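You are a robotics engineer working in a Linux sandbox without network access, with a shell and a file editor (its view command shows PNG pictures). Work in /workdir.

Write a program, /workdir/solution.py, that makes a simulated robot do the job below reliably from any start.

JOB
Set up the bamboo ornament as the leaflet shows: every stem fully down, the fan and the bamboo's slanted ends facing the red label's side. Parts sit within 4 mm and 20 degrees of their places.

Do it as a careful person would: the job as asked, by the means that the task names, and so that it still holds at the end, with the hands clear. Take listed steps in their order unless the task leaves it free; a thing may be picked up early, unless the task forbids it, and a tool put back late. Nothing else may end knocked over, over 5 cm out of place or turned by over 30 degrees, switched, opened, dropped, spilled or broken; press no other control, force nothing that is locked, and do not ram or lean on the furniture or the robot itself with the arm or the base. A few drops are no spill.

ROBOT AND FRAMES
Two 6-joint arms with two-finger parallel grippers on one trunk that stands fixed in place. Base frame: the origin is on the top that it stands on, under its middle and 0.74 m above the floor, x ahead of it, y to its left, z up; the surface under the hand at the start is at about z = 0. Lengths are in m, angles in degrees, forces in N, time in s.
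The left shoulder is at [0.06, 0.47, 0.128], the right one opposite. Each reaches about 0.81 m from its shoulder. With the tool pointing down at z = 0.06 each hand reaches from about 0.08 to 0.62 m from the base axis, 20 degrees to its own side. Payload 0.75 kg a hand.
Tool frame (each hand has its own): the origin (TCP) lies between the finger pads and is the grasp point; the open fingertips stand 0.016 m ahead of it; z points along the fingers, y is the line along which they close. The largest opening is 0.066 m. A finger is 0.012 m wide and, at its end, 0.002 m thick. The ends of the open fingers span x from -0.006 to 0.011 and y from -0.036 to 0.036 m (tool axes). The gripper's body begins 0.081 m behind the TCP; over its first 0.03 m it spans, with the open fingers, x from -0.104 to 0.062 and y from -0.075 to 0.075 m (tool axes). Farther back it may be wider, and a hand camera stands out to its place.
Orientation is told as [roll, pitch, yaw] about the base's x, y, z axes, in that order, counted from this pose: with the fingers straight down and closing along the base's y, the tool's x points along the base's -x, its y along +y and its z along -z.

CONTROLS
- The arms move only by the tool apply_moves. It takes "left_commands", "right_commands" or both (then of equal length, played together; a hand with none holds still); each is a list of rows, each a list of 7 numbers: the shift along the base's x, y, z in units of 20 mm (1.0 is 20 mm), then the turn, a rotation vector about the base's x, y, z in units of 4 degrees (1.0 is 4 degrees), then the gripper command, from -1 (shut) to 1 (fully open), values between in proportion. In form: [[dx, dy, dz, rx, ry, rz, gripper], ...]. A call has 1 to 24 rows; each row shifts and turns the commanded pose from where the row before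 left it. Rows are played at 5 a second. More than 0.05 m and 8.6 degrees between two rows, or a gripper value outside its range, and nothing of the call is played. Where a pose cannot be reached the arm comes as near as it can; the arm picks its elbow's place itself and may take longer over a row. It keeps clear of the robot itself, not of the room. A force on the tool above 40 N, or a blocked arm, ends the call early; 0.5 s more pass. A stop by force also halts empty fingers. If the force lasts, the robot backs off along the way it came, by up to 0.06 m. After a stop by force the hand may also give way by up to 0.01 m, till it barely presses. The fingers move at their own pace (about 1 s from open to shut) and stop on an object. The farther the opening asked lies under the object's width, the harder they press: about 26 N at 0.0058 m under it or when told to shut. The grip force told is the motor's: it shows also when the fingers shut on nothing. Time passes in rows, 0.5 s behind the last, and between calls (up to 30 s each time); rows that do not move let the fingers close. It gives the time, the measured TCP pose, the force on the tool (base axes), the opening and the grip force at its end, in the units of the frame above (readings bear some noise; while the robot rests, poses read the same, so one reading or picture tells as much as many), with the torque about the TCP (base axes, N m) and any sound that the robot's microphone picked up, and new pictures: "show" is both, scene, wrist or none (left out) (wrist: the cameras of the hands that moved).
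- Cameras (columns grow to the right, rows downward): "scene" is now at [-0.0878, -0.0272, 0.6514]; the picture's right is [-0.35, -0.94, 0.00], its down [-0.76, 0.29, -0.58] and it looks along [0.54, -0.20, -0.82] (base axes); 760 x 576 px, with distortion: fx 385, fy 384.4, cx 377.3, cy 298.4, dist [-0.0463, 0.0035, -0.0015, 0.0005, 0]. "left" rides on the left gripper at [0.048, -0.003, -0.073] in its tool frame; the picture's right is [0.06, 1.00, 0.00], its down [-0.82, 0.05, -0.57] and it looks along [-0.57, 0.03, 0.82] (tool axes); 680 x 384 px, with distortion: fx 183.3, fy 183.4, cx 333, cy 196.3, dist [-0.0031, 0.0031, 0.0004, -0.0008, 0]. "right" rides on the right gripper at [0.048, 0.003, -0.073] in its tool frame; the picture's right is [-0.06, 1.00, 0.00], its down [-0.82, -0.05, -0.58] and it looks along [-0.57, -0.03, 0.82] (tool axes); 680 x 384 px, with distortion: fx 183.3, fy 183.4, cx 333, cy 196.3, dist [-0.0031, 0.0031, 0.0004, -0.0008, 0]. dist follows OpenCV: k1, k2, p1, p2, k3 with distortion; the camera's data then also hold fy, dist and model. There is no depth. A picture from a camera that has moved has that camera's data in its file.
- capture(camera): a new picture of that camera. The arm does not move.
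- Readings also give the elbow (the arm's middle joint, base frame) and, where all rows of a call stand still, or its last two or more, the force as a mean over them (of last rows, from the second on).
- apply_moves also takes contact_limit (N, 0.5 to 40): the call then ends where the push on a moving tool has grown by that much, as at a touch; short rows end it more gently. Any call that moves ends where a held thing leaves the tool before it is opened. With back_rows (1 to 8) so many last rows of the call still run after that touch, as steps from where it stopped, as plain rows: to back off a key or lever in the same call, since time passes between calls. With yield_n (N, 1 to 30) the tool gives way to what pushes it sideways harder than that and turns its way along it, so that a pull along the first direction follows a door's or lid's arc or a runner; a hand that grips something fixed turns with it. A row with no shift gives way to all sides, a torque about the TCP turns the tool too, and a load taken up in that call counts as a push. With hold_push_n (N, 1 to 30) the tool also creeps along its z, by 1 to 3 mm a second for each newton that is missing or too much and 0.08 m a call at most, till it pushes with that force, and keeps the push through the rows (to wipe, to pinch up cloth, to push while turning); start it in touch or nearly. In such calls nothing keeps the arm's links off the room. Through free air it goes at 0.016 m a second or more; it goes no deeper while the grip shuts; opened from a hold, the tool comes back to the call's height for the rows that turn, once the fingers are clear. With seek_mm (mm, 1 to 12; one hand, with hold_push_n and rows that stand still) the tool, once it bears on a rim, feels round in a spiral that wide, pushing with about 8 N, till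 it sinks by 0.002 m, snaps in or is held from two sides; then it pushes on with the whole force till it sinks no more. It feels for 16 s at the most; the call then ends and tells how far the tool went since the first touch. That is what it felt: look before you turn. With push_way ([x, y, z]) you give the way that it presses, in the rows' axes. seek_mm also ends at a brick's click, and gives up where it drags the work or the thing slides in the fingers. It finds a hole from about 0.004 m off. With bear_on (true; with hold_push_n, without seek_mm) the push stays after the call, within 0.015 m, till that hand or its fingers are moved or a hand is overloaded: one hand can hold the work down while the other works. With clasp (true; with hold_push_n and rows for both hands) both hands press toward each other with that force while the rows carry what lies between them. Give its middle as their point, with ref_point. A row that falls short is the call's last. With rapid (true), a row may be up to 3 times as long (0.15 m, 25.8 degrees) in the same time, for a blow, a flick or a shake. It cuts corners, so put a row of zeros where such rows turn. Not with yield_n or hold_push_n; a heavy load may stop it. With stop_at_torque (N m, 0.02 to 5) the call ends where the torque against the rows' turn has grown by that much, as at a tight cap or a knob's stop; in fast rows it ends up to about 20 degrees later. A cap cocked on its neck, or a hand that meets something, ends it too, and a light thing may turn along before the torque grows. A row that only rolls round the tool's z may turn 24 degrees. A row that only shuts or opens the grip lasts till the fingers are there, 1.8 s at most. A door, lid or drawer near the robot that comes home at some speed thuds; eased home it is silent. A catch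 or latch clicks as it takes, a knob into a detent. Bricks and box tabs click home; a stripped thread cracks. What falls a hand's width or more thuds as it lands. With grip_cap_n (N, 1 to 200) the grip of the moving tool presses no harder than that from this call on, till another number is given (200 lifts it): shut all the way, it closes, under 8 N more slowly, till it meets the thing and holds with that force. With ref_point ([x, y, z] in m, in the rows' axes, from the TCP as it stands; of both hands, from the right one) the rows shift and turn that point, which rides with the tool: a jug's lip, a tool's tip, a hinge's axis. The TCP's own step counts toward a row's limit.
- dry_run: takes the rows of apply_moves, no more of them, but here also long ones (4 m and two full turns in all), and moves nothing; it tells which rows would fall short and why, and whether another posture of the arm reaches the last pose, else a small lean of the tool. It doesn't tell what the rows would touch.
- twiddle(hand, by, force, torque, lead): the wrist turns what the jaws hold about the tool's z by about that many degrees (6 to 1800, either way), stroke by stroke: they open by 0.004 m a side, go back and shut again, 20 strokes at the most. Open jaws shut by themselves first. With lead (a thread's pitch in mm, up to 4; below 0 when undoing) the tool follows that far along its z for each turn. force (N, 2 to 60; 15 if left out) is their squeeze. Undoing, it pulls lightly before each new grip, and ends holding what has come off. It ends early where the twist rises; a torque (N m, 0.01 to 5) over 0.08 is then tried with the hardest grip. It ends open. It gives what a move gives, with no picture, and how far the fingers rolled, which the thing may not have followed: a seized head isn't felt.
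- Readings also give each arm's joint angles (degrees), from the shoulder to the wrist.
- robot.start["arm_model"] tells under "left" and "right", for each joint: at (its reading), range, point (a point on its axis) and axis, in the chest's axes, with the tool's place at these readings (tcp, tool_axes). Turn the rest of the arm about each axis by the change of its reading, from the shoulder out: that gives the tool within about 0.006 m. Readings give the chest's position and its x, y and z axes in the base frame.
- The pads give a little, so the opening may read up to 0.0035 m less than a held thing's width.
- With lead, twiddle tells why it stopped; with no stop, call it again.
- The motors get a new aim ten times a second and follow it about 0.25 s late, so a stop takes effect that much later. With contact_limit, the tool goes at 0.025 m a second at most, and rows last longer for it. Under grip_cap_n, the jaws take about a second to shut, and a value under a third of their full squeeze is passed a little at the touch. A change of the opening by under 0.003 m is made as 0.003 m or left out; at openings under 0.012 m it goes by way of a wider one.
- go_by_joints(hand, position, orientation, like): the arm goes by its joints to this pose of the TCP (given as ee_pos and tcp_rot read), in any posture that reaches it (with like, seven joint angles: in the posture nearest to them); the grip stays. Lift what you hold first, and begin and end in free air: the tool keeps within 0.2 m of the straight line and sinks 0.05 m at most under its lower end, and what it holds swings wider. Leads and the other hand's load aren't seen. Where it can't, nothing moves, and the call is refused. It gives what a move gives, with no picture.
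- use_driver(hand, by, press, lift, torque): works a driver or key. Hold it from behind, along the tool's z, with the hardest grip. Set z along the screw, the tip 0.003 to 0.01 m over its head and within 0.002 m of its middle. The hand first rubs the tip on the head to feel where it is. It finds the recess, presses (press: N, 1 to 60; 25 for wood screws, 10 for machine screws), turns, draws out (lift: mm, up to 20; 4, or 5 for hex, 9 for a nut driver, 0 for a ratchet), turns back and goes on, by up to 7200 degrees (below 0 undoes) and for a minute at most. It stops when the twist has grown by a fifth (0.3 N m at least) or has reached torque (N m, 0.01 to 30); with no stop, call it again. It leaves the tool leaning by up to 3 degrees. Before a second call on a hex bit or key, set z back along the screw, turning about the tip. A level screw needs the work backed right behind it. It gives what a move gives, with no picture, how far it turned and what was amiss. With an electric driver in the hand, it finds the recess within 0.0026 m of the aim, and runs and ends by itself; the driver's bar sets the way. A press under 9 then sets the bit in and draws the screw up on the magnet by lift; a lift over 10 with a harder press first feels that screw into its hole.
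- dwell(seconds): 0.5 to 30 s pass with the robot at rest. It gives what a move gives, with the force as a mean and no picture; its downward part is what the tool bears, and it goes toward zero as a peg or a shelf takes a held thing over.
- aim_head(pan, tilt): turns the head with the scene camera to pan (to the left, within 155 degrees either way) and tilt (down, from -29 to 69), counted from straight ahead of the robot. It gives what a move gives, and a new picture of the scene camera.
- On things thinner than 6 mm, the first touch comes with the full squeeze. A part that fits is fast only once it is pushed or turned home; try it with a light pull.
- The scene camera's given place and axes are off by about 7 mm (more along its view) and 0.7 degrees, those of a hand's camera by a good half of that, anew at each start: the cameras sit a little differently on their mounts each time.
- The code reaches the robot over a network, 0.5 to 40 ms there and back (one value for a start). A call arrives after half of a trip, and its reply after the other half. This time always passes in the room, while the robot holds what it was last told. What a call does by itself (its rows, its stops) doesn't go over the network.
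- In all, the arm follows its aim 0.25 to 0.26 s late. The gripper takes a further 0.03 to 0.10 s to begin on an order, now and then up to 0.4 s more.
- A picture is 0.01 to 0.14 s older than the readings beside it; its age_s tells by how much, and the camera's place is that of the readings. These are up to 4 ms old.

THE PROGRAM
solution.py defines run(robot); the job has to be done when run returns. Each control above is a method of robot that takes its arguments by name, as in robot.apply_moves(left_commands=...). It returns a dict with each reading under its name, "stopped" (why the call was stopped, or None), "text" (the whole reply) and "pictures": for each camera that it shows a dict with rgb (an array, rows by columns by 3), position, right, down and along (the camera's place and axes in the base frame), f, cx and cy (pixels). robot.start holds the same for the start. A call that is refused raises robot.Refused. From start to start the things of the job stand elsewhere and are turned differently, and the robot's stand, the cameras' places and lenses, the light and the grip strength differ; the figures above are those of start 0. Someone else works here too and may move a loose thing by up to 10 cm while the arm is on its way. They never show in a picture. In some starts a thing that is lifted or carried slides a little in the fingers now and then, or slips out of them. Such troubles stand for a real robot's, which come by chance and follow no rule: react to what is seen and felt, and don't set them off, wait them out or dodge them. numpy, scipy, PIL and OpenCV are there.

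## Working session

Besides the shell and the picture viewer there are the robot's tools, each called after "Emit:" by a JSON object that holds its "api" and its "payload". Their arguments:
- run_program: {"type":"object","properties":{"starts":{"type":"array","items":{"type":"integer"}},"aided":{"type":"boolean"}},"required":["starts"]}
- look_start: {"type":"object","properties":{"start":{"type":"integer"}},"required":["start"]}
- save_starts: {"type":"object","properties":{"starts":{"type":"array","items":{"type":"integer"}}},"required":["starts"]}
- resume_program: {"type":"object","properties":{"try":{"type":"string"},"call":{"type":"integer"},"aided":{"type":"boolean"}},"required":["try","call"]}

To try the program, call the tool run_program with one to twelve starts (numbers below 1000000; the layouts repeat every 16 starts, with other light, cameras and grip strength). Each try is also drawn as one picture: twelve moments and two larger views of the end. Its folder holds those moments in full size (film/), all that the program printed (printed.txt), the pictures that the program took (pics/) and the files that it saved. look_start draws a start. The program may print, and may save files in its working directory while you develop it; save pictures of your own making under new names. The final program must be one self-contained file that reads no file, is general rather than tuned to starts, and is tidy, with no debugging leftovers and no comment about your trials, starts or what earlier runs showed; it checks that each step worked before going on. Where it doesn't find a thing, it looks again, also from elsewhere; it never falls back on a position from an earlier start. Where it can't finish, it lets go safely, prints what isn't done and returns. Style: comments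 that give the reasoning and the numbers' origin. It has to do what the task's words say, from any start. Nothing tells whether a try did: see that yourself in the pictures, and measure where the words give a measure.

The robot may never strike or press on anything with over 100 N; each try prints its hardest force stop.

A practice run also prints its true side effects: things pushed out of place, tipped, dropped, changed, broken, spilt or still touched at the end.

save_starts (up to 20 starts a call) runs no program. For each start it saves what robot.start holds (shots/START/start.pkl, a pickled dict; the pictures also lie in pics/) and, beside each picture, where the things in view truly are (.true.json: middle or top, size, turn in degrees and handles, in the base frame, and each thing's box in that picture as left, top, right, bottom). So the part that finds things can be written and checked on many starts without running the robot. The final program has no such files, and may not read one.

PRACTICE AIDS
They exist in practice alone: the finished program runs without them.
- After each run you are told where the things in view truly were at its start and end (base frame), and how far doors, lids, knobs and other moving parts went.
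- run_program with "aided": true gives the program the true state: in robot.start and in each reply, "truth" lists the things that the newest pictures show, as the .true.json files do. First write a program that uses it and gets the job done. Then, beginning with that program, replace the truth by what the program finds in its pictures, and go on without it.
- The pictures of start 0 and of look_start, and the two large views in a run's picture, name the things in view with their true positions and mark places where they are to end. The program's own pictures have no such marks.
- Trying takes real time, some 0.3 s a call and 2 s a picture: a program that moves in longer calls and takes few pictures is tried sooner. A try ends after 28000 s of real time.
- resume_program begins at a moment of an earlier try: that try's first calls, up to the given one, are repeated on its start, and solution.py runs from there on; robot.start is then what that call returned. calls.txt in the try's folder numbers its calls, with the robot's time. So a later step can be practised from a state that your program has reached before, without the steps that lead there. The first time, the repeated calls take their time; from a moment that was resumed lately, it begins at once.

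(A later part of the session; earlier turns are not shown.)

```bash
cd /workdir && cat src/g_find.py
```

```text
# ---------------------------------------------------------------- finding things by their colours

def bits_at(view, frames, points):
    """The view's colour bits (poses, points) where it shows these points of a thing."""
    seen_from = (inverse(view.camera) @ frames).astype(np.float32)
    x, y, z = (seen_from[:, i, :3] @ points.T + seen_from[:, i, 3:] for i in range(3))
    z = np.maximum(z, np.float32(1e-3))
    (fx, fy), (cx, cy), (width, height) = (
        v.tolist() for v in (view.lens.focal, view.lens.centre + 0.5, view.lens.size))
    return view.bits.ravel()[np.clip(y / z * fy + cy, 0, height - 1).astype(np.int32) * width
                             + np.clip(x / z * fx + cx, 0, width - 1).astype(np.int32)]


def agreement(look, frames, views, shown=None):
    """How well the views' colours bear out a thing at each of these poses: near 1 if each of its
    sections is seen in its colours, 0 if nothing is known, below 0 if they speak against it.
    Near views count most. `shown` may tell for each view which patches nothing else hides."""
    count, points = len(look.points), np.vstack([look.points, look.around])
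    right, wrong = np.zeros((2, len(frames), count), np.float32)
    filled, empty = np.zeros((2, len(frames), len(look.around)), np.float32)
    for n, view in enumerate(views):
        bits = bits_at(view, frames, points)
        bits, around = bits[:, :count], bits[:, count:]
        eyes = carry(inverse(frames), view.eye[None])[:, 0].astype(np.float32)
        distance = norm(eyes - look.points.mean(0))[:, None]
        trust = np.minimum(1, 0.22 / distance) ** 2
        facing = np.maximum(eyes @ look.areas.T - (look.points * look.areas).sum(1), 0) * (trust / distance)
        if shown is not None:
            facing *= shown[n]
        hit = bits & look.good > 0
        right += facing * hit
        wrong += facing * ((bits > 0) & ~hit & (bits & look.idle == 0))
        filled += trust * (around & look.colour > 0)
        empty += trust * ((around > 0) & (around & look.colour == 0))
    shares = (look.sections[:, None] == np.unique(look.sections)).astype(np.float32)
    shares /= norm(look.areas) @ shares
    right, wrong = right @ shares, wrong @ shares
    score = ((right - wrong) / (right + wrong + 0.04)).mean(1)
    if len(look.around):
        # A point beside the thing may lie before or behind it in most views, but not in all.
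        score -= 0.7 * np.clip((filled - 2 * empty) / (filled + empty + 0.1), 0, 1).mean(1)
    return score


class Guess:
    """What is expected of a pose before looking: a frame, and by how much (one sigma) it may be
    shifted along and turned about the axes of a pivot."""

    def __init__(self, frame, pivot, millimetres, degrees):
        self.frame, self.pivot = frame, pivot
        self.spread = np.r_[np.broadcast_to(millimetres, 3) * MM, np.broadcast_to(degrees, 3) * DEG]

    def frames(self, steps):
        """The poses that lie so many sigmas off."""
        return self.pivot @ twist(steps * self.spread) @ inverse(self.pivot) @ self.frame


def level_guess(frame, millimetres, degrees):
    return Guess(frame, frame, (millimetres, millimetres, 0), (0, 0, degrees))


def evolve(score, crowd, vary, rounds=12, size=150):
    """The best of a crowd that is thinned out and varied again and again, ever less."""
    scores = score(crowd)
    for scale, kept in zip(np.geomspace(1, 0.06, rounds), np.geomspace(size / 5, 4, rounds)):
        best = np.argsort(-scores)[:int(kept)]
        young = vary(crowd[np.resize(best, size)], scale)
        crowd, scores = np.concatenate([crowd[best], young]), np.r_[scores[best], score(young)]
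    return crowd[scores.argmax()]


def search_near(look, guess, views, rng, solids):
    """The pose near a guess that the colours bear out best, as steps of that guess."""
    shown = [view.sees(carry(guess.frame, look.points), solids) for view in views]

    def score(steps):
        return agreement(look, guess.frames(steps), views, shown) - 0.004 * (steps ** 2).sum(1)

    def vary(steps, scale):
        return steps + scale * rng.normal(0, 0.8, steps.shape) * (rng.random(steps.shape) < 0.6)

    return evolve(score, rng.normal(0, 1, (400, 6)) * np.linspace(0, 1.3, 400)[:, None], vary)


def search_level(look, views, places, yaws, rng):
    """The best pose on the table for a thing at or near one of the places (x, y), and its score."""
    def score(poses):
        return agreement(look, level_pose(*poses.T), views)

    def vary(poses, scale):
        return poses + scale * rng.normal(0, [10 * MM, 10 * MM, 8 * DEG], poses.shape)

    best = evolve(score, np.c_[places, yaws], vary)
    return level_pose(*best), score(best[None])[0]


# The space over the table in which parts are looked for, a point every centimetre.
SPACE = (grid(np.arange(-40, 680, 10), np.arange(-660, 260, 10), np.r_[8:160:12]) * MM).astype(np.float32)


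def likely_places(colour, views, others):
    """Points of SPACE, 2 cm apart, that most views show in this colour, the likeliest first."""
    right, wrong, hits = np.zeros((3, len(SPACE)), np.float32)
    for view in views:
        # Widened, as a thin thing would fall between the points.
        wide = cv2.dilate(view.bits & colour, np.ones((5, 5), np.uint8)) | view.bits & OPEN
        wide[[0, -1]] = wide[:, [0, -1]] = 0
        bits = lookup(wide, view.pixels(SPACE))
        hit, trust = bits & colour > 0, np.minimum(1, 0.22 / norm(SPACE - view.eye)) ** 2
        right, wrong, hits = right + trust * hit, wrong + trust * (bits == OPEN), hits + hit
    support = (right - 0.6 * wrong) / (right + wrong + 0.6) * (hits > 1)
    best = np.argsort(-support)[:8000]
    points = SPACE[best[support[best] > 0.1]]
    points, places = points[gaps(points, 0.0, others) > 5 * MM], []
    while len(points) and len(places) < 400:
        places.append(points[0])
        points = points[norm(points - points[0]) > 18 * MM]
    return np.array(places).reshape(-1, 3)


def search_part(kind, views, places, others, base, rng):
    """The likeliest pose of a part whose colour is at one of the places, and its score."""
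    hull = np.vstack([piece.points[::3] for piece in kind.look.pieces])
    core = along(Z, np.linspace(36, kind.length - 10, 6) * MM)[:, :3, 3]

    def rest(frames):
        """How far each is over what it could rest on (a top, a hole's floor), in mm."""
        lowest = carry(frames, hull)[..., 2].min(1) / MM
        on_base = np.abs(carry(inverse(base), frames[:, :3, 3])[:, :2]).max(1) < BASE_HALF * MM
        upright = frames[:, 2, 2] > 0.94
        return lowest - np.where(on_base, np.where(upright, HOLE_FLOOR, RIM_TOP), upright * STAND_FLOOR / 2)

    def score(frames):
        # It may also lean on something, so being off the ground costs only so much.
        adrift = np.maximum(np.minimum(rest(frames), 25), -rest(frames))
        overlap = np.maximum(4 * MM - gaps(carry(frames, core), 0.0, others).min(1), 0) / MM
        return agreement(kind.look, frames, views) - 0.015 * np.maximum(adrift - 3, 0) - 0.05 * overlap

    def vary(frames, scale):
        # About the heart or about the foot, as either may be known better than the other.
        pivots = along(Z, rng.choice([0, kind.heart], len(frames)) * MM)
        steps = rng.normal(0, [5 * MM] * 2 + [8 * MM] + [10 * DEG] * 2 + [50 * DEG], (len(frames), 6))
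        return frames @ pivots @ twist(scale * steps * (rng.random(steps.shape) < 0.5)) @ inverse(pivots)

    # It stands, or else it lies on its side, stands on its head, or leans on something.
    found = []
    for tilts, count in ((0,), 600), ((45, 80, 85, 90, 180), 1200):
        hearts = places[(rng.random(count) ** 2 * len(places)).astype(int)] + rng.normal(0, 4 * MM, (count, 3))
        frames = (shift(hearts) @ turn(Z, rng.uniform(0, 2 * np.pi, count))
                  @ turn(X, rng.choice(tilts, count) * DEG)
                  @ turn(Z, rng.uniform(0, 2 * np.pi, count)) @ along(Z, -kind.heart * MM))
        frames[::2, 2, 3] -= rest(frames[::2]) * MM
        found.append(evolve(score, frames, vary, rounds=13))
    return found, score(np.array(found))


# ---------------------------------------------------------------- measuring things by their outlines

def outline(look, frame, view):
    """Points on a thing's outline in a view: their places in its frame, their outward directions
    in the picture, the colours to expect inside, and the outline's roughness."""
    seen_from = inverse(view.camera) @ frame
    eye, rows, polygons = inverse(seen_from)[:3, 3], [], []
    for piece in look.pieces:
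        points = carry(seen_from, piece.points)
        ahead = np.flatnonzero(points[:, 2] > 8 * MM)
        if len(ahead) < 3 or (piece.normal is not None
                              and unit(eye - piece.points.mean(0)) @ piece.normal < 0.2):
            continue
        pixels = view.lens.pixels(points)
        first = ahead[cv2.convexHull(pixels[ahead].astype(np.float32), returnPoints=False)[:, 0]]
        second = np.roll(first, -1)
        sides = pixels[second] - pixels[first]
        outward = unit(sides)[:, ::-1] * [1, -1]
        # A point every 2.5 pixels, as the middle of the piece is seen; 90 points at the most.
        pixel = norm(points.mean(0)) / view.lens.focal[0]
        ends = np.r_[0, np.cumsum(np.minimum(
            norm(sides), norm(piece.points[second] - piece.points[first]) / pixel))]
        count = int(np.clip(ends[-1] / 2.5, 8, 90))
        at = np.interp((np.arange(count) + 0.5) * ends[-1] / count, ends, np.arange(len(ends)))
        side, share = at.astype(int), at[:, None] % 1
        places = piece.points[first[side]] * (1 - share) + piece.points[second[side]] * share
        rows.append(np.c_[places, outward[side], piece.colours[first[side]] & piece.colours[second[side]],
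                          np.full(count, piece.rough), np.full(count, len(polygons) if piece.normal is None else -1)])
        if piece.normal is None:
            polygons.append((pixels[first], outward, piece.rough / pixel))
    rows = np.vstack(rows + [np.zeros((0, 8))])
    pixels = view.lens.pixels(carry(seen_from, rows[:, :3]))
    keep = lookup(view.bits, pixels) > 0
    for n, (corners, outward, rough) in enumerate(polygons):
        inside = (pixels @ outward.T - (corners * outward).sum(1)).max(1) < 0.5 + rough
        keep &= ~inside | (rows[:, 7] == n) | (rows[:, 7] < 0)
    rows = rows[keep]
    return rows[:, :3], rows[:, 3:5], rows[:, 5].astype(np.uint16), rows[:, 6]


ACROSS = np.arange(-12, 12.1, 0.5)  # pixels across an outline at which its edge is looked for


def edge_profiles(view, pixels, outward, colours):
    """Along the line through each point of an outline: how sharply the picture changes, and how
    much that looks like the edge of this thing."""
    line = (pixels[:, None] + outward[:, None] * ACROSS[:, None]).astype(np.float32)
    sideways = (0.7 * outward[:, None, ::-1] * [1, -1]).astype(np.float32)
    rgb = sum(cv2.remap(view.rgb, line + n * sideways, None, cv2.INTER_LINEAR).astype(np.float32)
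              for n in (-1, 0, 1)) / 3
    bits = lookup(view.bits, line)
    step = np.roll(rgb, -2, 1) - np.roll(rgb, 2, 1)
    change = np.where(colours[:, None], norm(step), np.maximum(step.sum(2), 0) / 3 ** 0.5)
    own = bits & colours[:, None] > 0
    inside = sum(np.roll(own, n, 1) * 1.0 for n in (2, 3, 5)) / 3
    outside = sum(np.roll(own, -n, 1) * 1.0 for n in (3, 4, 6)) / 3
    contrast = change / (40 + np.minimum(np.roll(rgb, 3, 1), np.roll(rgb, -3, 1)).mean(2))
    likeness = np.tanh(1.5 * contrast) * np.where(colours[:, None], (0.15 + inside) * (1 - 0.75 * outside), 1)
    likeness *= ((change >= np.roll(change, 1, 1)) & (change > np.roll(change, -1, 1))
                 & (np.roll(bits, 2, 1) > 0) & (np.roll(bits, -2, 1) > 0) & (np.abs(ACROSS) < 9))
    return change, likeness


Fit = namedtuple("Fit", "frame steps doubt support count")
# Support, the share of an outline that met an edge: 0.6 to 1 for a true fit, under 0.45 for a false one.
FOUND, SURE = 0.5, 0.6


def refine(look, guess, views, solids, steps=None, slack=2.0 * MM, wobble=0.5 * MM):
    """Fits a thing's outline to the edges in the views, from `steps` of the guess on, which may
    be off by `slack`. Each view as a whole may be off by `wobble`. Gives the pose, the covariance
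    of its steps, the share of the outline that met an edge, and the number of outline points."""
    steps = np.zeros(6) if steps is None else steps
    count, shifts = len(views), np.zeros(2 * len(views))
    doubt, met = np.eye(6), np.zeros(0)
    for reach in np.geomspace(slack, 0.3 * MM, 4):
        frames = guess.frames(steps + np.vstack([np.zeros(6), 0.01 * np.eye(6)]))
        blocks = []
        for n, view in enumerate(views):
            points, outward, colours, rough = outline(look, frames[0], view)
            free = view.sees(carry(frames[0], points), solids) if len(points) else []
            if not np.any(free):
                continue
            points, outward, colours, rough = points[free], outward[free], colours[free], rough[free]
            places = carry(frames, points)
            pixels = view.pixels(places)
            magnify = norm(view.pixels(places[0] + MM * unit(np.cross(
                places[0] - view.eye, outward[:, ::-1] * [1, -1] @ view.camera[:3, :2].T))) - pixels[0]) / MM
            slopes = np.zeros((len(points), 6 + 2 * count))
            slopes[:, :6] = ((pixels[1:] - pixels[0]) * outward).sum(2).T / 0.01
            slopes[:, 6 + 2 * n:8 + 2 * n] = outward * wobble * magnify[:, None]
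            expected = slopes[:, 6:] @ shifts
            noise = np.hypot(0.35, rough * magnify)
            change, likeness = edge_profiles(view, pixels[0], outward, colours)
            width = np.hypot(noise + 0.4, reach * magnify)[:, None]
            peak = (likeness * np.exp(-0.5 * ((ACROSS - expected[:, None]) / width) ** 2)).argmax(1)
            around = np.clip(peak[:, None] + [-1, 0, 1], 0, len(ACROSS) - 1)
            before, top, after = np.take_along_axis(change, around, 1).T
            found = ACROSS[peak] + 0.25 * np.clip((after - before) / (2 * top - before - after + 1e-6), -1, 1)
            blocks.append(np.c_[slopes / noise[:, None], (found - expected) / noise, width[:, 0] / noise,
                                likeness[np.arange(len(peak)), peak]])
        if not blocks:
            break
        block = np.vstack(blocks)
        slopes, (offsets, width, likeness) = block[:, :-3], block[:, -3:].T
        state, move = np.r_[steps, shifts], np.zeros(6 + 2 * count)
        for tolerance in (width, (width + 1.5) / 2, 1.5):
            left = offsets - slopes @ move
            # Neighbouring points err alike, so each counts for a third only.
            weight = np.minimum(1, 2 * likeness) / (1 + (left / tolerance) ** 2) ** 1.5 / 3
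            normal = slopes.T * weight @ slopes + np.eye(len(state))
            move = np.linalg.solve(normal, slopes.T @ (weight * offsets) - state)
        steps, shifts = np.split(state + move, [6])
        doubt, met = np.linalg.inv(normal)[:6, :6], (np.abs(left) < 2.5) & (likeness > 0.12)
    return Fit(guess.frames(steps), steps, doubt, met.sum() / max(len(met), 1), len(met))


def locate(look, guess, views, rng, solids):
    """The best fit near a guess: by colour first, then by outline. That has false minima, mostly
    in a bamboo's turn, so it is shaken up a few times."""
    def fit_from(steps):
        return refine(look, guess, views, solids, steps)

    def merit(fit):
        return fit.support - 0.004 * (fit.steps ** 2).sum()

    best = max(fit_from(np.zeros(6)), fit_from(search_near(look, guess, views, rng, solids)), key=merit)
    for _ in range(8):
        loose = rng.multivariate_normal(np.zeros(6), best.doubt)
        best = max(best, fit_from(best.steps + np.clip(8 * loose, -1, 1)), key=merit)
    return best


def part_guess(kind, frame, millimetres, degrees, turning):
    return Guess(frame, frame @ along(Z, kind.heart * MM), millimetres,
                 (degrees, degrees, turning if kind.faces else 0))


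def best_views(views, points, count):
    """Those that have most of the points in the picture, and are nearest."""
    worth = np.array([view.covers(points).mean() / norm(view.eye - points.mean(0)) for view in views])
    return [views[n] for n in np.argsort(-worth)[:count] if worth[n] > 0]


def axis_points(kind, frame):
    return carry(frame, along(Z, np.linspace(25, kind.length, 5) * MM)[:, :3, 3])


def fit_standing(kind, frame, views, scene, others):
    """Fits a part near a frame. Few views leave its lean unsure, so standing plumb on the table
    or in a hole is tried as well, and taken unless it fits clearly worse."""
    views = best_views(views, axis_points(kind, frame), 5)
    fit = locate(kind.look, part_guess(kind, frame, 5, 7, 30), views, scene.rng, others)
    if fit.frame[2, 2] > 0.9:
        heart = carry(fit.frame, kind.heart * MM * Z[None])[0]
        floor = min((0, STAND_FLOOR, HOLE_FLOOR), key=lambda z: abs(z - fit.frame[2, 3] / MM))
        plumb = level_pose(*heart[:2], heading(fit.frame)) @ along(Z, floor * MM)
        other = locate(kind.look, part_guess(kind, plumb, (3, 3, 2), 1, 15), views, scene.rng, others)
        if other.support > fit.support - 0.04:
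            return other
    return fit


def find_part(kind, views, scene):
    """Looks for a part anywhere among the things found so far. Gives the best Fit, or None.
    A candidate found by colour has to be borne out by its outline; else the next one is tried."""
    others = scene.things()
    rest = [view.without(scene.standing()) for view in views]
    places, fits = likely_places(kind.colour, rest, others + FIXED), []
    for _ in range(4):
        if not len(places) or any(fit.support > SURE for fit in fits):
            break
        near = norm(places - places[0]) < 0.13
        frames, scores = search_part(kind, rest, places[near][:30], others + FIXED, scene.base, scene.rng)
        for frame, score in zip(frames, scores):
            if score > max(0.1, scores.max() - 0.15):
                fits.append(fit_standing(kind, frame, views, scene, others))
        places = places[~near]
    return max((fit for fit in fits if fit.count > 40), key=lambda fit: fit.support, default=None)


def find_block(look, views, middle, reach, scene, solids):
    """Looks for the base or a stand within reach of a point. Gives a Fit."""
    rng = scene.rng
    frame, _ = search_level(look, views, middle[:2] + rng.uniform(-reach, reach, (2500, 2)),
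                            rng.uniform(-np.pi, np.pi, 2500), rng)
    views = best_views(views, carry(frame, look.points[::5]), 5)
    return locate(look, level_guess(frame, 5, 5), views, rng, solids)


def find_stands(views, scene):
    """Looks for a stand under each upright part that is in none yet."""
    for part in scene.standing():
        foot = part.point([0]) * [1, 1, 0]
        if part.upright and gaps(foot, 0.0, scene.things(part))[0] > 0:
            fits = {half: find_block(look, views, foot[0], 60 * MM, scene, scene.things())
                    for half, look in STANDS.items()}
            (x, y), fit = max(fits.items(), key=lambda item: item[1].support)
            stand = Solid(fit.frame, (-x, x), (-y, y), (0, STAND_TOP))
            if fit.support > FOUND and stand.distance(foot + 10 * MM * Z)[0] < -5 * MM:
                scene.stands[x, y] = stand


def find_leaflet(views, scene):
    """It leans at the table's far side and faces the robot."""
    rng = scene.rng
    frame, score = search_level(LEAFLET_LOOK, views, rng.uniform([0.3, -0.5], [0.65, 0.2], (3000, 2)),
                                rng.uniform(-130, -50, 3000) * DEG, rng)
    return frame if score > 0.3 else None


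def borne_out(fit):
    return fit.support > FOUND and fit.count > 30


def belied(fit):
    return fit.support < 0.38 and fit.count > 50


def track_base(views, scene):
    """Follows the base if it has been nudged or moved, and then corrects each view's camera by
    it, so that what is measured in them is true to the base's holes."""
    hiding = scene.things(base=False) + [solid for part in scene.parts if part.holder
                                         for solid in part.kind.solids(part.frame)]
    fit = refine(BASE_LOOK, level_guess(scene.base, 2, 1), views, hiding, slack=4 * MM)
    if fit.count > 60 and fit.support < FOUND:
        other = find_block(BASE_LOOK, views, scene.base[:3, 3], 0.13, scene, hiding)
        if borne_out(other) and other.support > fit.support + 0.15:
            fit = other
    if borne_out(fit):
        scene.move_base(fit.frame)
    for view in views:
        seen = refine(BASE_LOOK, Guess(scene.base, view.camera, 0.8, 0.25), [view], hiding, wobble=0)
        if borne_out(seen):
            view.camera = scene.base @ inverse(seen.frame) @ view.camera
    return borne_out(fit)


def grip_guess(part, scale):
    """A held part may have slid along the pads, and swung about the line between them."""
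    tool, axis = part.holder.tool, part.frame[:3, 2]
    across = unit(np.cross(tool[:3, 1], axis))
    pivot = pose(np.c_[across, np.cross(axis, across), axis],
                 part.point((tool[:3, 3] - part.point(0)) @ axis / MM))
    return Guess(part.frame, pivot, scale * np.array([2.5, 1.5, 3]),
                 scale * np.array([2, 4, 6 if part.kind.faces else 0]))
```

```bash
cd /workdir && cat src/h_plan.py
```

```text
# ---------------------------------------------------------------- where to look from

def outlooks(arm, targets, distances, shun_other):
    """Postures, clear of everything, from which the arm's camera has one of the targets in the
    open upper part of its picture. Gives them with the camera's poses."""
    count, rng = len(targets), arm.scene.rng
    roll = rng.uniform(-np.pi, np.pi, count) * (rng.random(count) < 0.5)
    tools = (tool_facing(rng.uniform(-np.pi, np.pi, count), rng.uniform(0, 85 * DEG, count))
             @ turn(Z, roll))
    cameras = tools @ arm.camera
    pixels = rng.uniform([0.2, 0.16], [0.8, 0.33], (count, 2)) * arm.lens.size
    rays = unit((cameras[:, :3, :3] @ arm.lens.rays(pixels)[..., None])[..., 0])
    tools[:, :3, 3] = targets - rays * rng.uniform(*distances, (count, 1)) - cameras[:, :3, 3]
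    q, room = posture(tools, arm.shoulder)
    good = np.flatnonzero(room > 2 * DEG)[:400]
    good = good[arm.clearance(q[good], shun_other=shun_other) > 16 * MM]
    return q[good], tools[good] @ arm.camera


def showing(lens, area, cameras, points, near):
    """How well each camera shows each point, from 0 to 1, and from which direction. Beyond `near`
    things get small; flat views come out dark, and steep ones hide a part's stem under its head."""
    toward = cameras[..., None, :3, 3] - points
    inside = lookup(area, lens.pixels(carry(inverse(cameras), points))) > 0
    slope = np.interp(unit(toward)[..., 2], [0.25, 0.5, 0.87, 1], [0.02, 1, 1, 0.35])
    return inside * slope * np.minimum(1, near / norm(toward)) ** 2, unit(toward)


def offers(arm, points, weights, distances, earlier, solids, shun_other=False):
    """Outlooks on some points: postures, camera poses, and how much each adds to earlier views.
    A point that has been seen is worth less, and hardly anything from the same direction."""
    targets = points[arm.scene.rng.choice(len(points), 4000, p=weights / weights.sum())]
    q, cameras = outlooks(arm, targets, distances, shun_other)
    near = np.mean(distances)
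    gain, directions = showing(arm.lens, arm.lens.open_area(arm.camera, arm.width), cameras, points, near)
    for view in earlier:
        seen, direction = showing(view.lens, view.bits, view.camera, points, near)
        alike = np.exp(-norm(directions - direction) ** 2 / 0.6)
        gain *= 1 - seen * view.sees(points, solids) * (0.3 + 0.65 * alike)
    best = np.argsort(-gain @ weights)[:max(60, 4000 // len(points))]
    free = unhidden(cameras[best, :3, 3], points, solids, arm.other.screen() if shun_other else None)
    return q[best], cameras[best], (gain[best] * free) @ weights


# ---------------------------------------------------------------- how to hold a part

AZIMUTHS = np.arange(0, 360, 10) * DEG
BACK_OFF = 45 * MM              # the fingers come and go along their own axis from this far
HOVER = (HOLE_DEPTH + 12) * MM  # over its seat, a part waits 12 mm above the hole
LET_GO = 12 * MM                # it is let go this far above its seat, and slides down the rest
SPARE = 10 * MM                 # the fingers open at least this much wider than what they take
REPICK, HANDOVER = 6, 12        # what these detours cost, on the scale of ease()


class Grasps:
    """The ways to hold a kind of part. Each has a height on its axis, a tilt (0: from the top,
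    180: from the foot) and a depth (how far the TCP goes past the axis), and comes in all
    AZIMUTHS round the axis. `tools` are the tool's poses in the part's frame."""

    def __init__(self, kind):
        hold, self.tilt, self.depth = grid(range(len(kind.holds)), np.r_[0:91:10, 110, 130, 155, 180],
                                           [-12, -7, 0]).T
        self.height, half = np.array(kind.holds)[hold.astype(int)].T
        self.width = 2 * half * MM
        self.tools = (along(Z, self.height[:, None] * MM) @ tool_facing(AZIMUTHS, self.tilt[:, None] * DEG)
                      @ along(Z, self.depth[:, None] * MM))
        # A hold with the fingertips alone is less sure, and so is one from the side: there the
        # part can swing about the line between the pads, and the arm is at its softest.
        self.cost = (self.depth / 9) ** 2 + np.sin(self.tilt * DEG) ** 2
        own = kind.solids(ORIGIN)
        self.usable = np.zeros(self.tools.shape[:2], bool)
        for n, tools in enumerate(self.tools):
            if self.depth[n] < -10 and half[n] > STEM:
                continue
            tools = tools if kind.depth else tools[:1]
            shut, apart = gripper_balls(self.width[n] + 3 * MM), gripper_balls(self.width[n] + SPARE)
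            coming = tools[:, None] @ along(Z, np.linspace(0, -BACK_OFF, 4))
            self.usable[n] = ((gaps(carry(tools, shut[:, :3]), shut[:, 3], own).min(-1) > 0)
                              & (gaps(carry(coming, apart[:, :3]), apart[:, 3], own).min((1, 2)) > 4 * MM))

    def rate(self, rating, wanted):
        """Applies a rating to the wanted grasps; gives a table (way, azimuth) of costs."""
        costs = np.full(self.usable.shape, np.inf)
        for width in np.unique(self.width):
            chosen = np.broadcast_to(wanted, costs.shape) & (self.width == width)[:, None]
            if chosen.any():
                costs[chosen] = rating(self.tools[chosen], width)
        return costs


GRASPS = {kind: Grasps(kind) for kind in set(ORDER)}


def ease(arm, stages, solids, shun_other=False):
    """Rates short straight moves that belong together. A stage is (tool poses, opening).
    Gives a cost for each move, infinite where it cannot be made."""
    q, room = posture(np.array([tools for tools, _ in stages]), arm.shoulder)
    swing, room = np.abs(q - q[0]).max((0, 2)), room.min(0)
    gap = np.where((room > 0) & (swing < 55 * DEG), AMPLE, -1.0)
    for postures, (_, opening) in zip(q, stages):
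        alive = np.flatnonzero(gap > 0)
        for some in np.array_split(alive, len(alive) // 600 + 1):
            gap[some] = np.minimum(gap[some], arm.clearance(postures[some], gripper_balls(opening),
                                                            solids, shun_other))
    cost = (6 * np.exp(-gap.clip(0) / (5 * MM)) + 1.5 * np.exp(-room.clip(0) / (7 * DEG))
            + (swing / (35 * DEG)) ** 2)
    return np.where(gap > 1 * MM, cost, np.inf)


def backed_off(tools, share=1.0):
    return tools @ along(Z, -share * BACK_OFF)


def open_stages(tools, width):
    return [(backed_off(tools, share), width + SPARE) for share in (0, 0.5, 1)]


def best_opening(arm, tool, width, solids):
    """The opening that leaves as much room inside the fingers as outside, up to 14 mm a side."""
    q = posture(backed_off(tool, np.linspace(0, 1, 4)), arm.shoulder)[0]
    return max(np.minimum(width + np.r_[8:29:4] * MM, WIDEST), key=lambda opening: min(
        (opening - width) / 2, arm.clearance(q, gripper_balls(opening), solids).min()))


def placing_ease(arm, part, hole, tools, width):
    """For grasps given as tool poses in the frame of the hole's seat."""
    seat = arm.scene.seat(hole)
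    return ease(arm, open_stages(seat @ along(Z, LET_GO) @ tools, width)
                + [(seat @ along(Z, HOVER) @ tools, width)], arm.scene.obstacles(part))


def way_out(part):
    """The shift that frees a part: up its axis out of a hole, else straight up."""
    return (part.frame[:3, 2] if part.upright else Z) * HOVER


def picking_ease(arm, part, tools, width):
    tools = part.frame @ tools
    cost = ease(arm, open_stages(tools, width) + [(shift(way_out(part)) @ tools, width)],
                arm.scene.obstacles(part, LOW_TABLE))
    tips = gripper_balls(width + SPARE)[[0, 3, len(FINGER_BALLS), len(FINGER_BALLS) + 3], :3]
    return np.where(carry(tools, tips)[..., 2].min(-1) > 2 * MM, cost, np.inf)


def best_of(tables):
    """The cheapest entry of {arm: costs (way, azimuth)}: cost, arm, way, azimuth."""
    arm = min(tables, key=lambda arm: tables[arm].min())
    return tables[arm].min(), arm, *np.unravel_index(tables[arm].argmin(), tables[arm].shape)


class Plan:
    """The costs of bringing a part into its hole. One that no hand can put in facing the right
    way goes in turned and is picked up again. `whim` adds chance, so that a new try differs."""

    def __init__(self, arms, part, hole, whim):
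        self.arms, self.part, self.hole = arms, part, hole
        self.grasps = grasps = GRASPS[part.kind]
        self.holding = np.where(grasps.usable, grasps.cost[:, None], np.inf)
        self.holding += whim * arms[0].scene.rng.random(self.holding.shape)
        placing = {arm: grasps.rate(lambda *grasp: placing_ease(arm, part, hole, *grasp),
                                    grasps.usable.any(1, keepdims=True)) for arm in arms}
        count = len(AZIMUTHS)
        # What is left to do once it is in the hole, turned by each of the AZIMUTHS.
        self.turning = np.zeros(count)
        if part.kind.faces:
            once = REPICK + np.array([min((self.holding + costs + np.roll(costs, -n, 1)).min()
                                          for costs in placing.values()) for n in range(count)])
            once[::count // part.kind.faces] = 0
            self.turning = np.min([once[n] + np.roll(once, n) for n in range(count)], 0)
        # What is left to do once a hand has it in each grasp.
        self.home = {arm: np.min([np.roll(costs, -n, 1) + self.turning[n] for n in range(count)], 0)
                     for arm, costs in placing.items()}

    def taking_over(self, taker, tool, width):
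        """The costs (way, azimuth) of taking the part out of a hand that has it at `tool`.
        If the taker cannot place it either, it hands it back in another grasp."""
        giver = np.vstack([np.c_[carry(frame, balls[:, :3]), balls[:, 3]] for frame, opening in
                           open_stages(tool, width)[::2] for balls in [gripper_balls(opening)]])

        def rating(tools, width):
            balls = gripper_balls(width + SPARE)
            centres = carry(np.array([tools, backed_off(tools, 0.6)]), balls[:, :3])
            gap = gaps(centres, balls[:, 3], [], (giver[:, :3], giver[:, 3])).min((0, 2))
            return np.where(gap > 4 * MM, 8 * np.exp(-gap.clip(0) / (6 * MM)), np.inf)

        costs = self.holding + np.minimum(self.home[taker], 2 * HANDOVER)
        draw = costs + 5 * taker.scene.rng.random(costs.shape)
        return costs + self.grasps.rate(rating, np.isfinite(costs) & (draw <= np.sort(draw, None)[800]))

    def first_grasp(self):
        """Cost, arm, way and azimuth of the best way to pick the part up."""
        grasps = self.grasps
        picking = {arm: self.holding + grasps.rate(lambda *grasp: picking_ease(arm, self.part, *grasp),
                                                   grasps.usable) for arm in self.arms}
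        totals = {arm: picking[arm] + self.home[arm] for arm in self.arms}
        if best_of(totals)[0] > HANDOVER + 6:
            for arm, costs in picking.items():
                for way in np.argsort(costs.min(1))[:14]:
                    grasp = way, costs[way].argmin()
                    if np.isfinite(costs[grasp]):
                        rest = self.taking_over(arm.other, grasps.tools[grasp], grasps.width[way]).min()
                        totals[arm][grasp] = min(totals[arm][grasp], costs[grasp] + HANDOVER + rest)
        return best_of(totals)

    def seating(self):
        """Cost and turn of the best way to put the part in as it is held."""
        arm = self.part.holder
        costs = self.turning + placing_ease(arm, self.part, self.hole,
                                            turn(Z, AZIMUTHS) @ inverse(self.part.grip), arm.width)
        return costs.min(), AZIMUTHS[costs.argmin()]

    def meeting(self):
        """Where both hands can have the held part: its frame, and the taker's way and azimuth."""
        giver, taker, grasps = self.part.holder, self.part.holder.other, self.grasps
        rng, solids, held = giver.scene.rng, giver.scene.obstacles(), inverse(self.part.grip)
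        costs, found = self.taking_over(taker, held, giver.width), []
        for grasp in zip(*np.unravel_index(np.argsort(costs, None)[:30], costs.shape)):
            # Between the arms and low, so that it would not fall far.
            frames = (pose(Rotation.random(3000, rng).as_matrix(),
                           rng.uniform([0.15, -0.2, 0.1], [0.42, 0.2, 0.3], (3000, 3)))
                      @ along(Z, -self.part.kind.heart * MM))
            hands = (giver, held, giver.width), (taker, grasps.tools[grasp], grasps.width[grasp[0]])
            for arm, tool, _ in hands:
                frames = frames[posture(frames @ tool, arm.shoulder)[1] > 5 * DEG]
            frames = frames[giver.clearance(posture(frames @ held, giver.shoulder)[0], shun_other=False) > 20 * MM]
            if len(frames):
                total = (costs[grasp] + 4 * frames[:, 2, 3]
                         + sum(ease(arm, open_stages(frames @ tool, width), solids) for arm, tool, width in hands))
                found.append((total.min(), frames[total.argmin()], *grasp))
        cost, *best = min(found, key=lambda entry: entry[0], default=[np.inf])
        if not np.isfinite(cost):
            raise Trouble(f"the {self.part.kind.name} cannot be handed over as it is held")
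        return best


def resting_place(part):
    """The tool pose that lays a held part as low as it can on a free piece of the table."""
    arm, count = part.holder, 6000
    rng, solids = arm.scene.rng, arm.scene.obstacles(table=LOW_TABLE)
    tools = (tool_facing(rng.uniform(-np.pi, np.pi, count), rng.uniform(0, 80 * DEG, count))
             @ turn(Z, rng.uniform(-np.pi, np.pi, count)))
    balls = arm.on_tool()
    lowest = (carry(tools, balls[:, :3])[..., 2] - balls[:, 3]).min(1)
    tools[:, :3, 3] = np.c_[rng.uniform([0.1, -0.35], [0.45, 0.12], (count, 2)), 3 * MM - lowest]
    tools = tools[posture(tools, arm.shoulder)[1] > 0]
    own = part.balls_in(part.grip)
    centres = carry(tools, own[:, :3])
    cost = (ease(arm, open_stages(tools, arm.width) + [(shift(HOVER * Z) @ tools, arm.width)], solids)
            + centres[..., 2].mean(1) / (5 * MM)
            + (AMPLE - gaps(centres, own[:, 3], solids[:-1]).min(1)) / (2 * MM))
    if not np.isfinite(cost).any():
        raise Trouble(f"there is no room to put the {part.kind.name} down")
    return tools[cost.argmin()]
```

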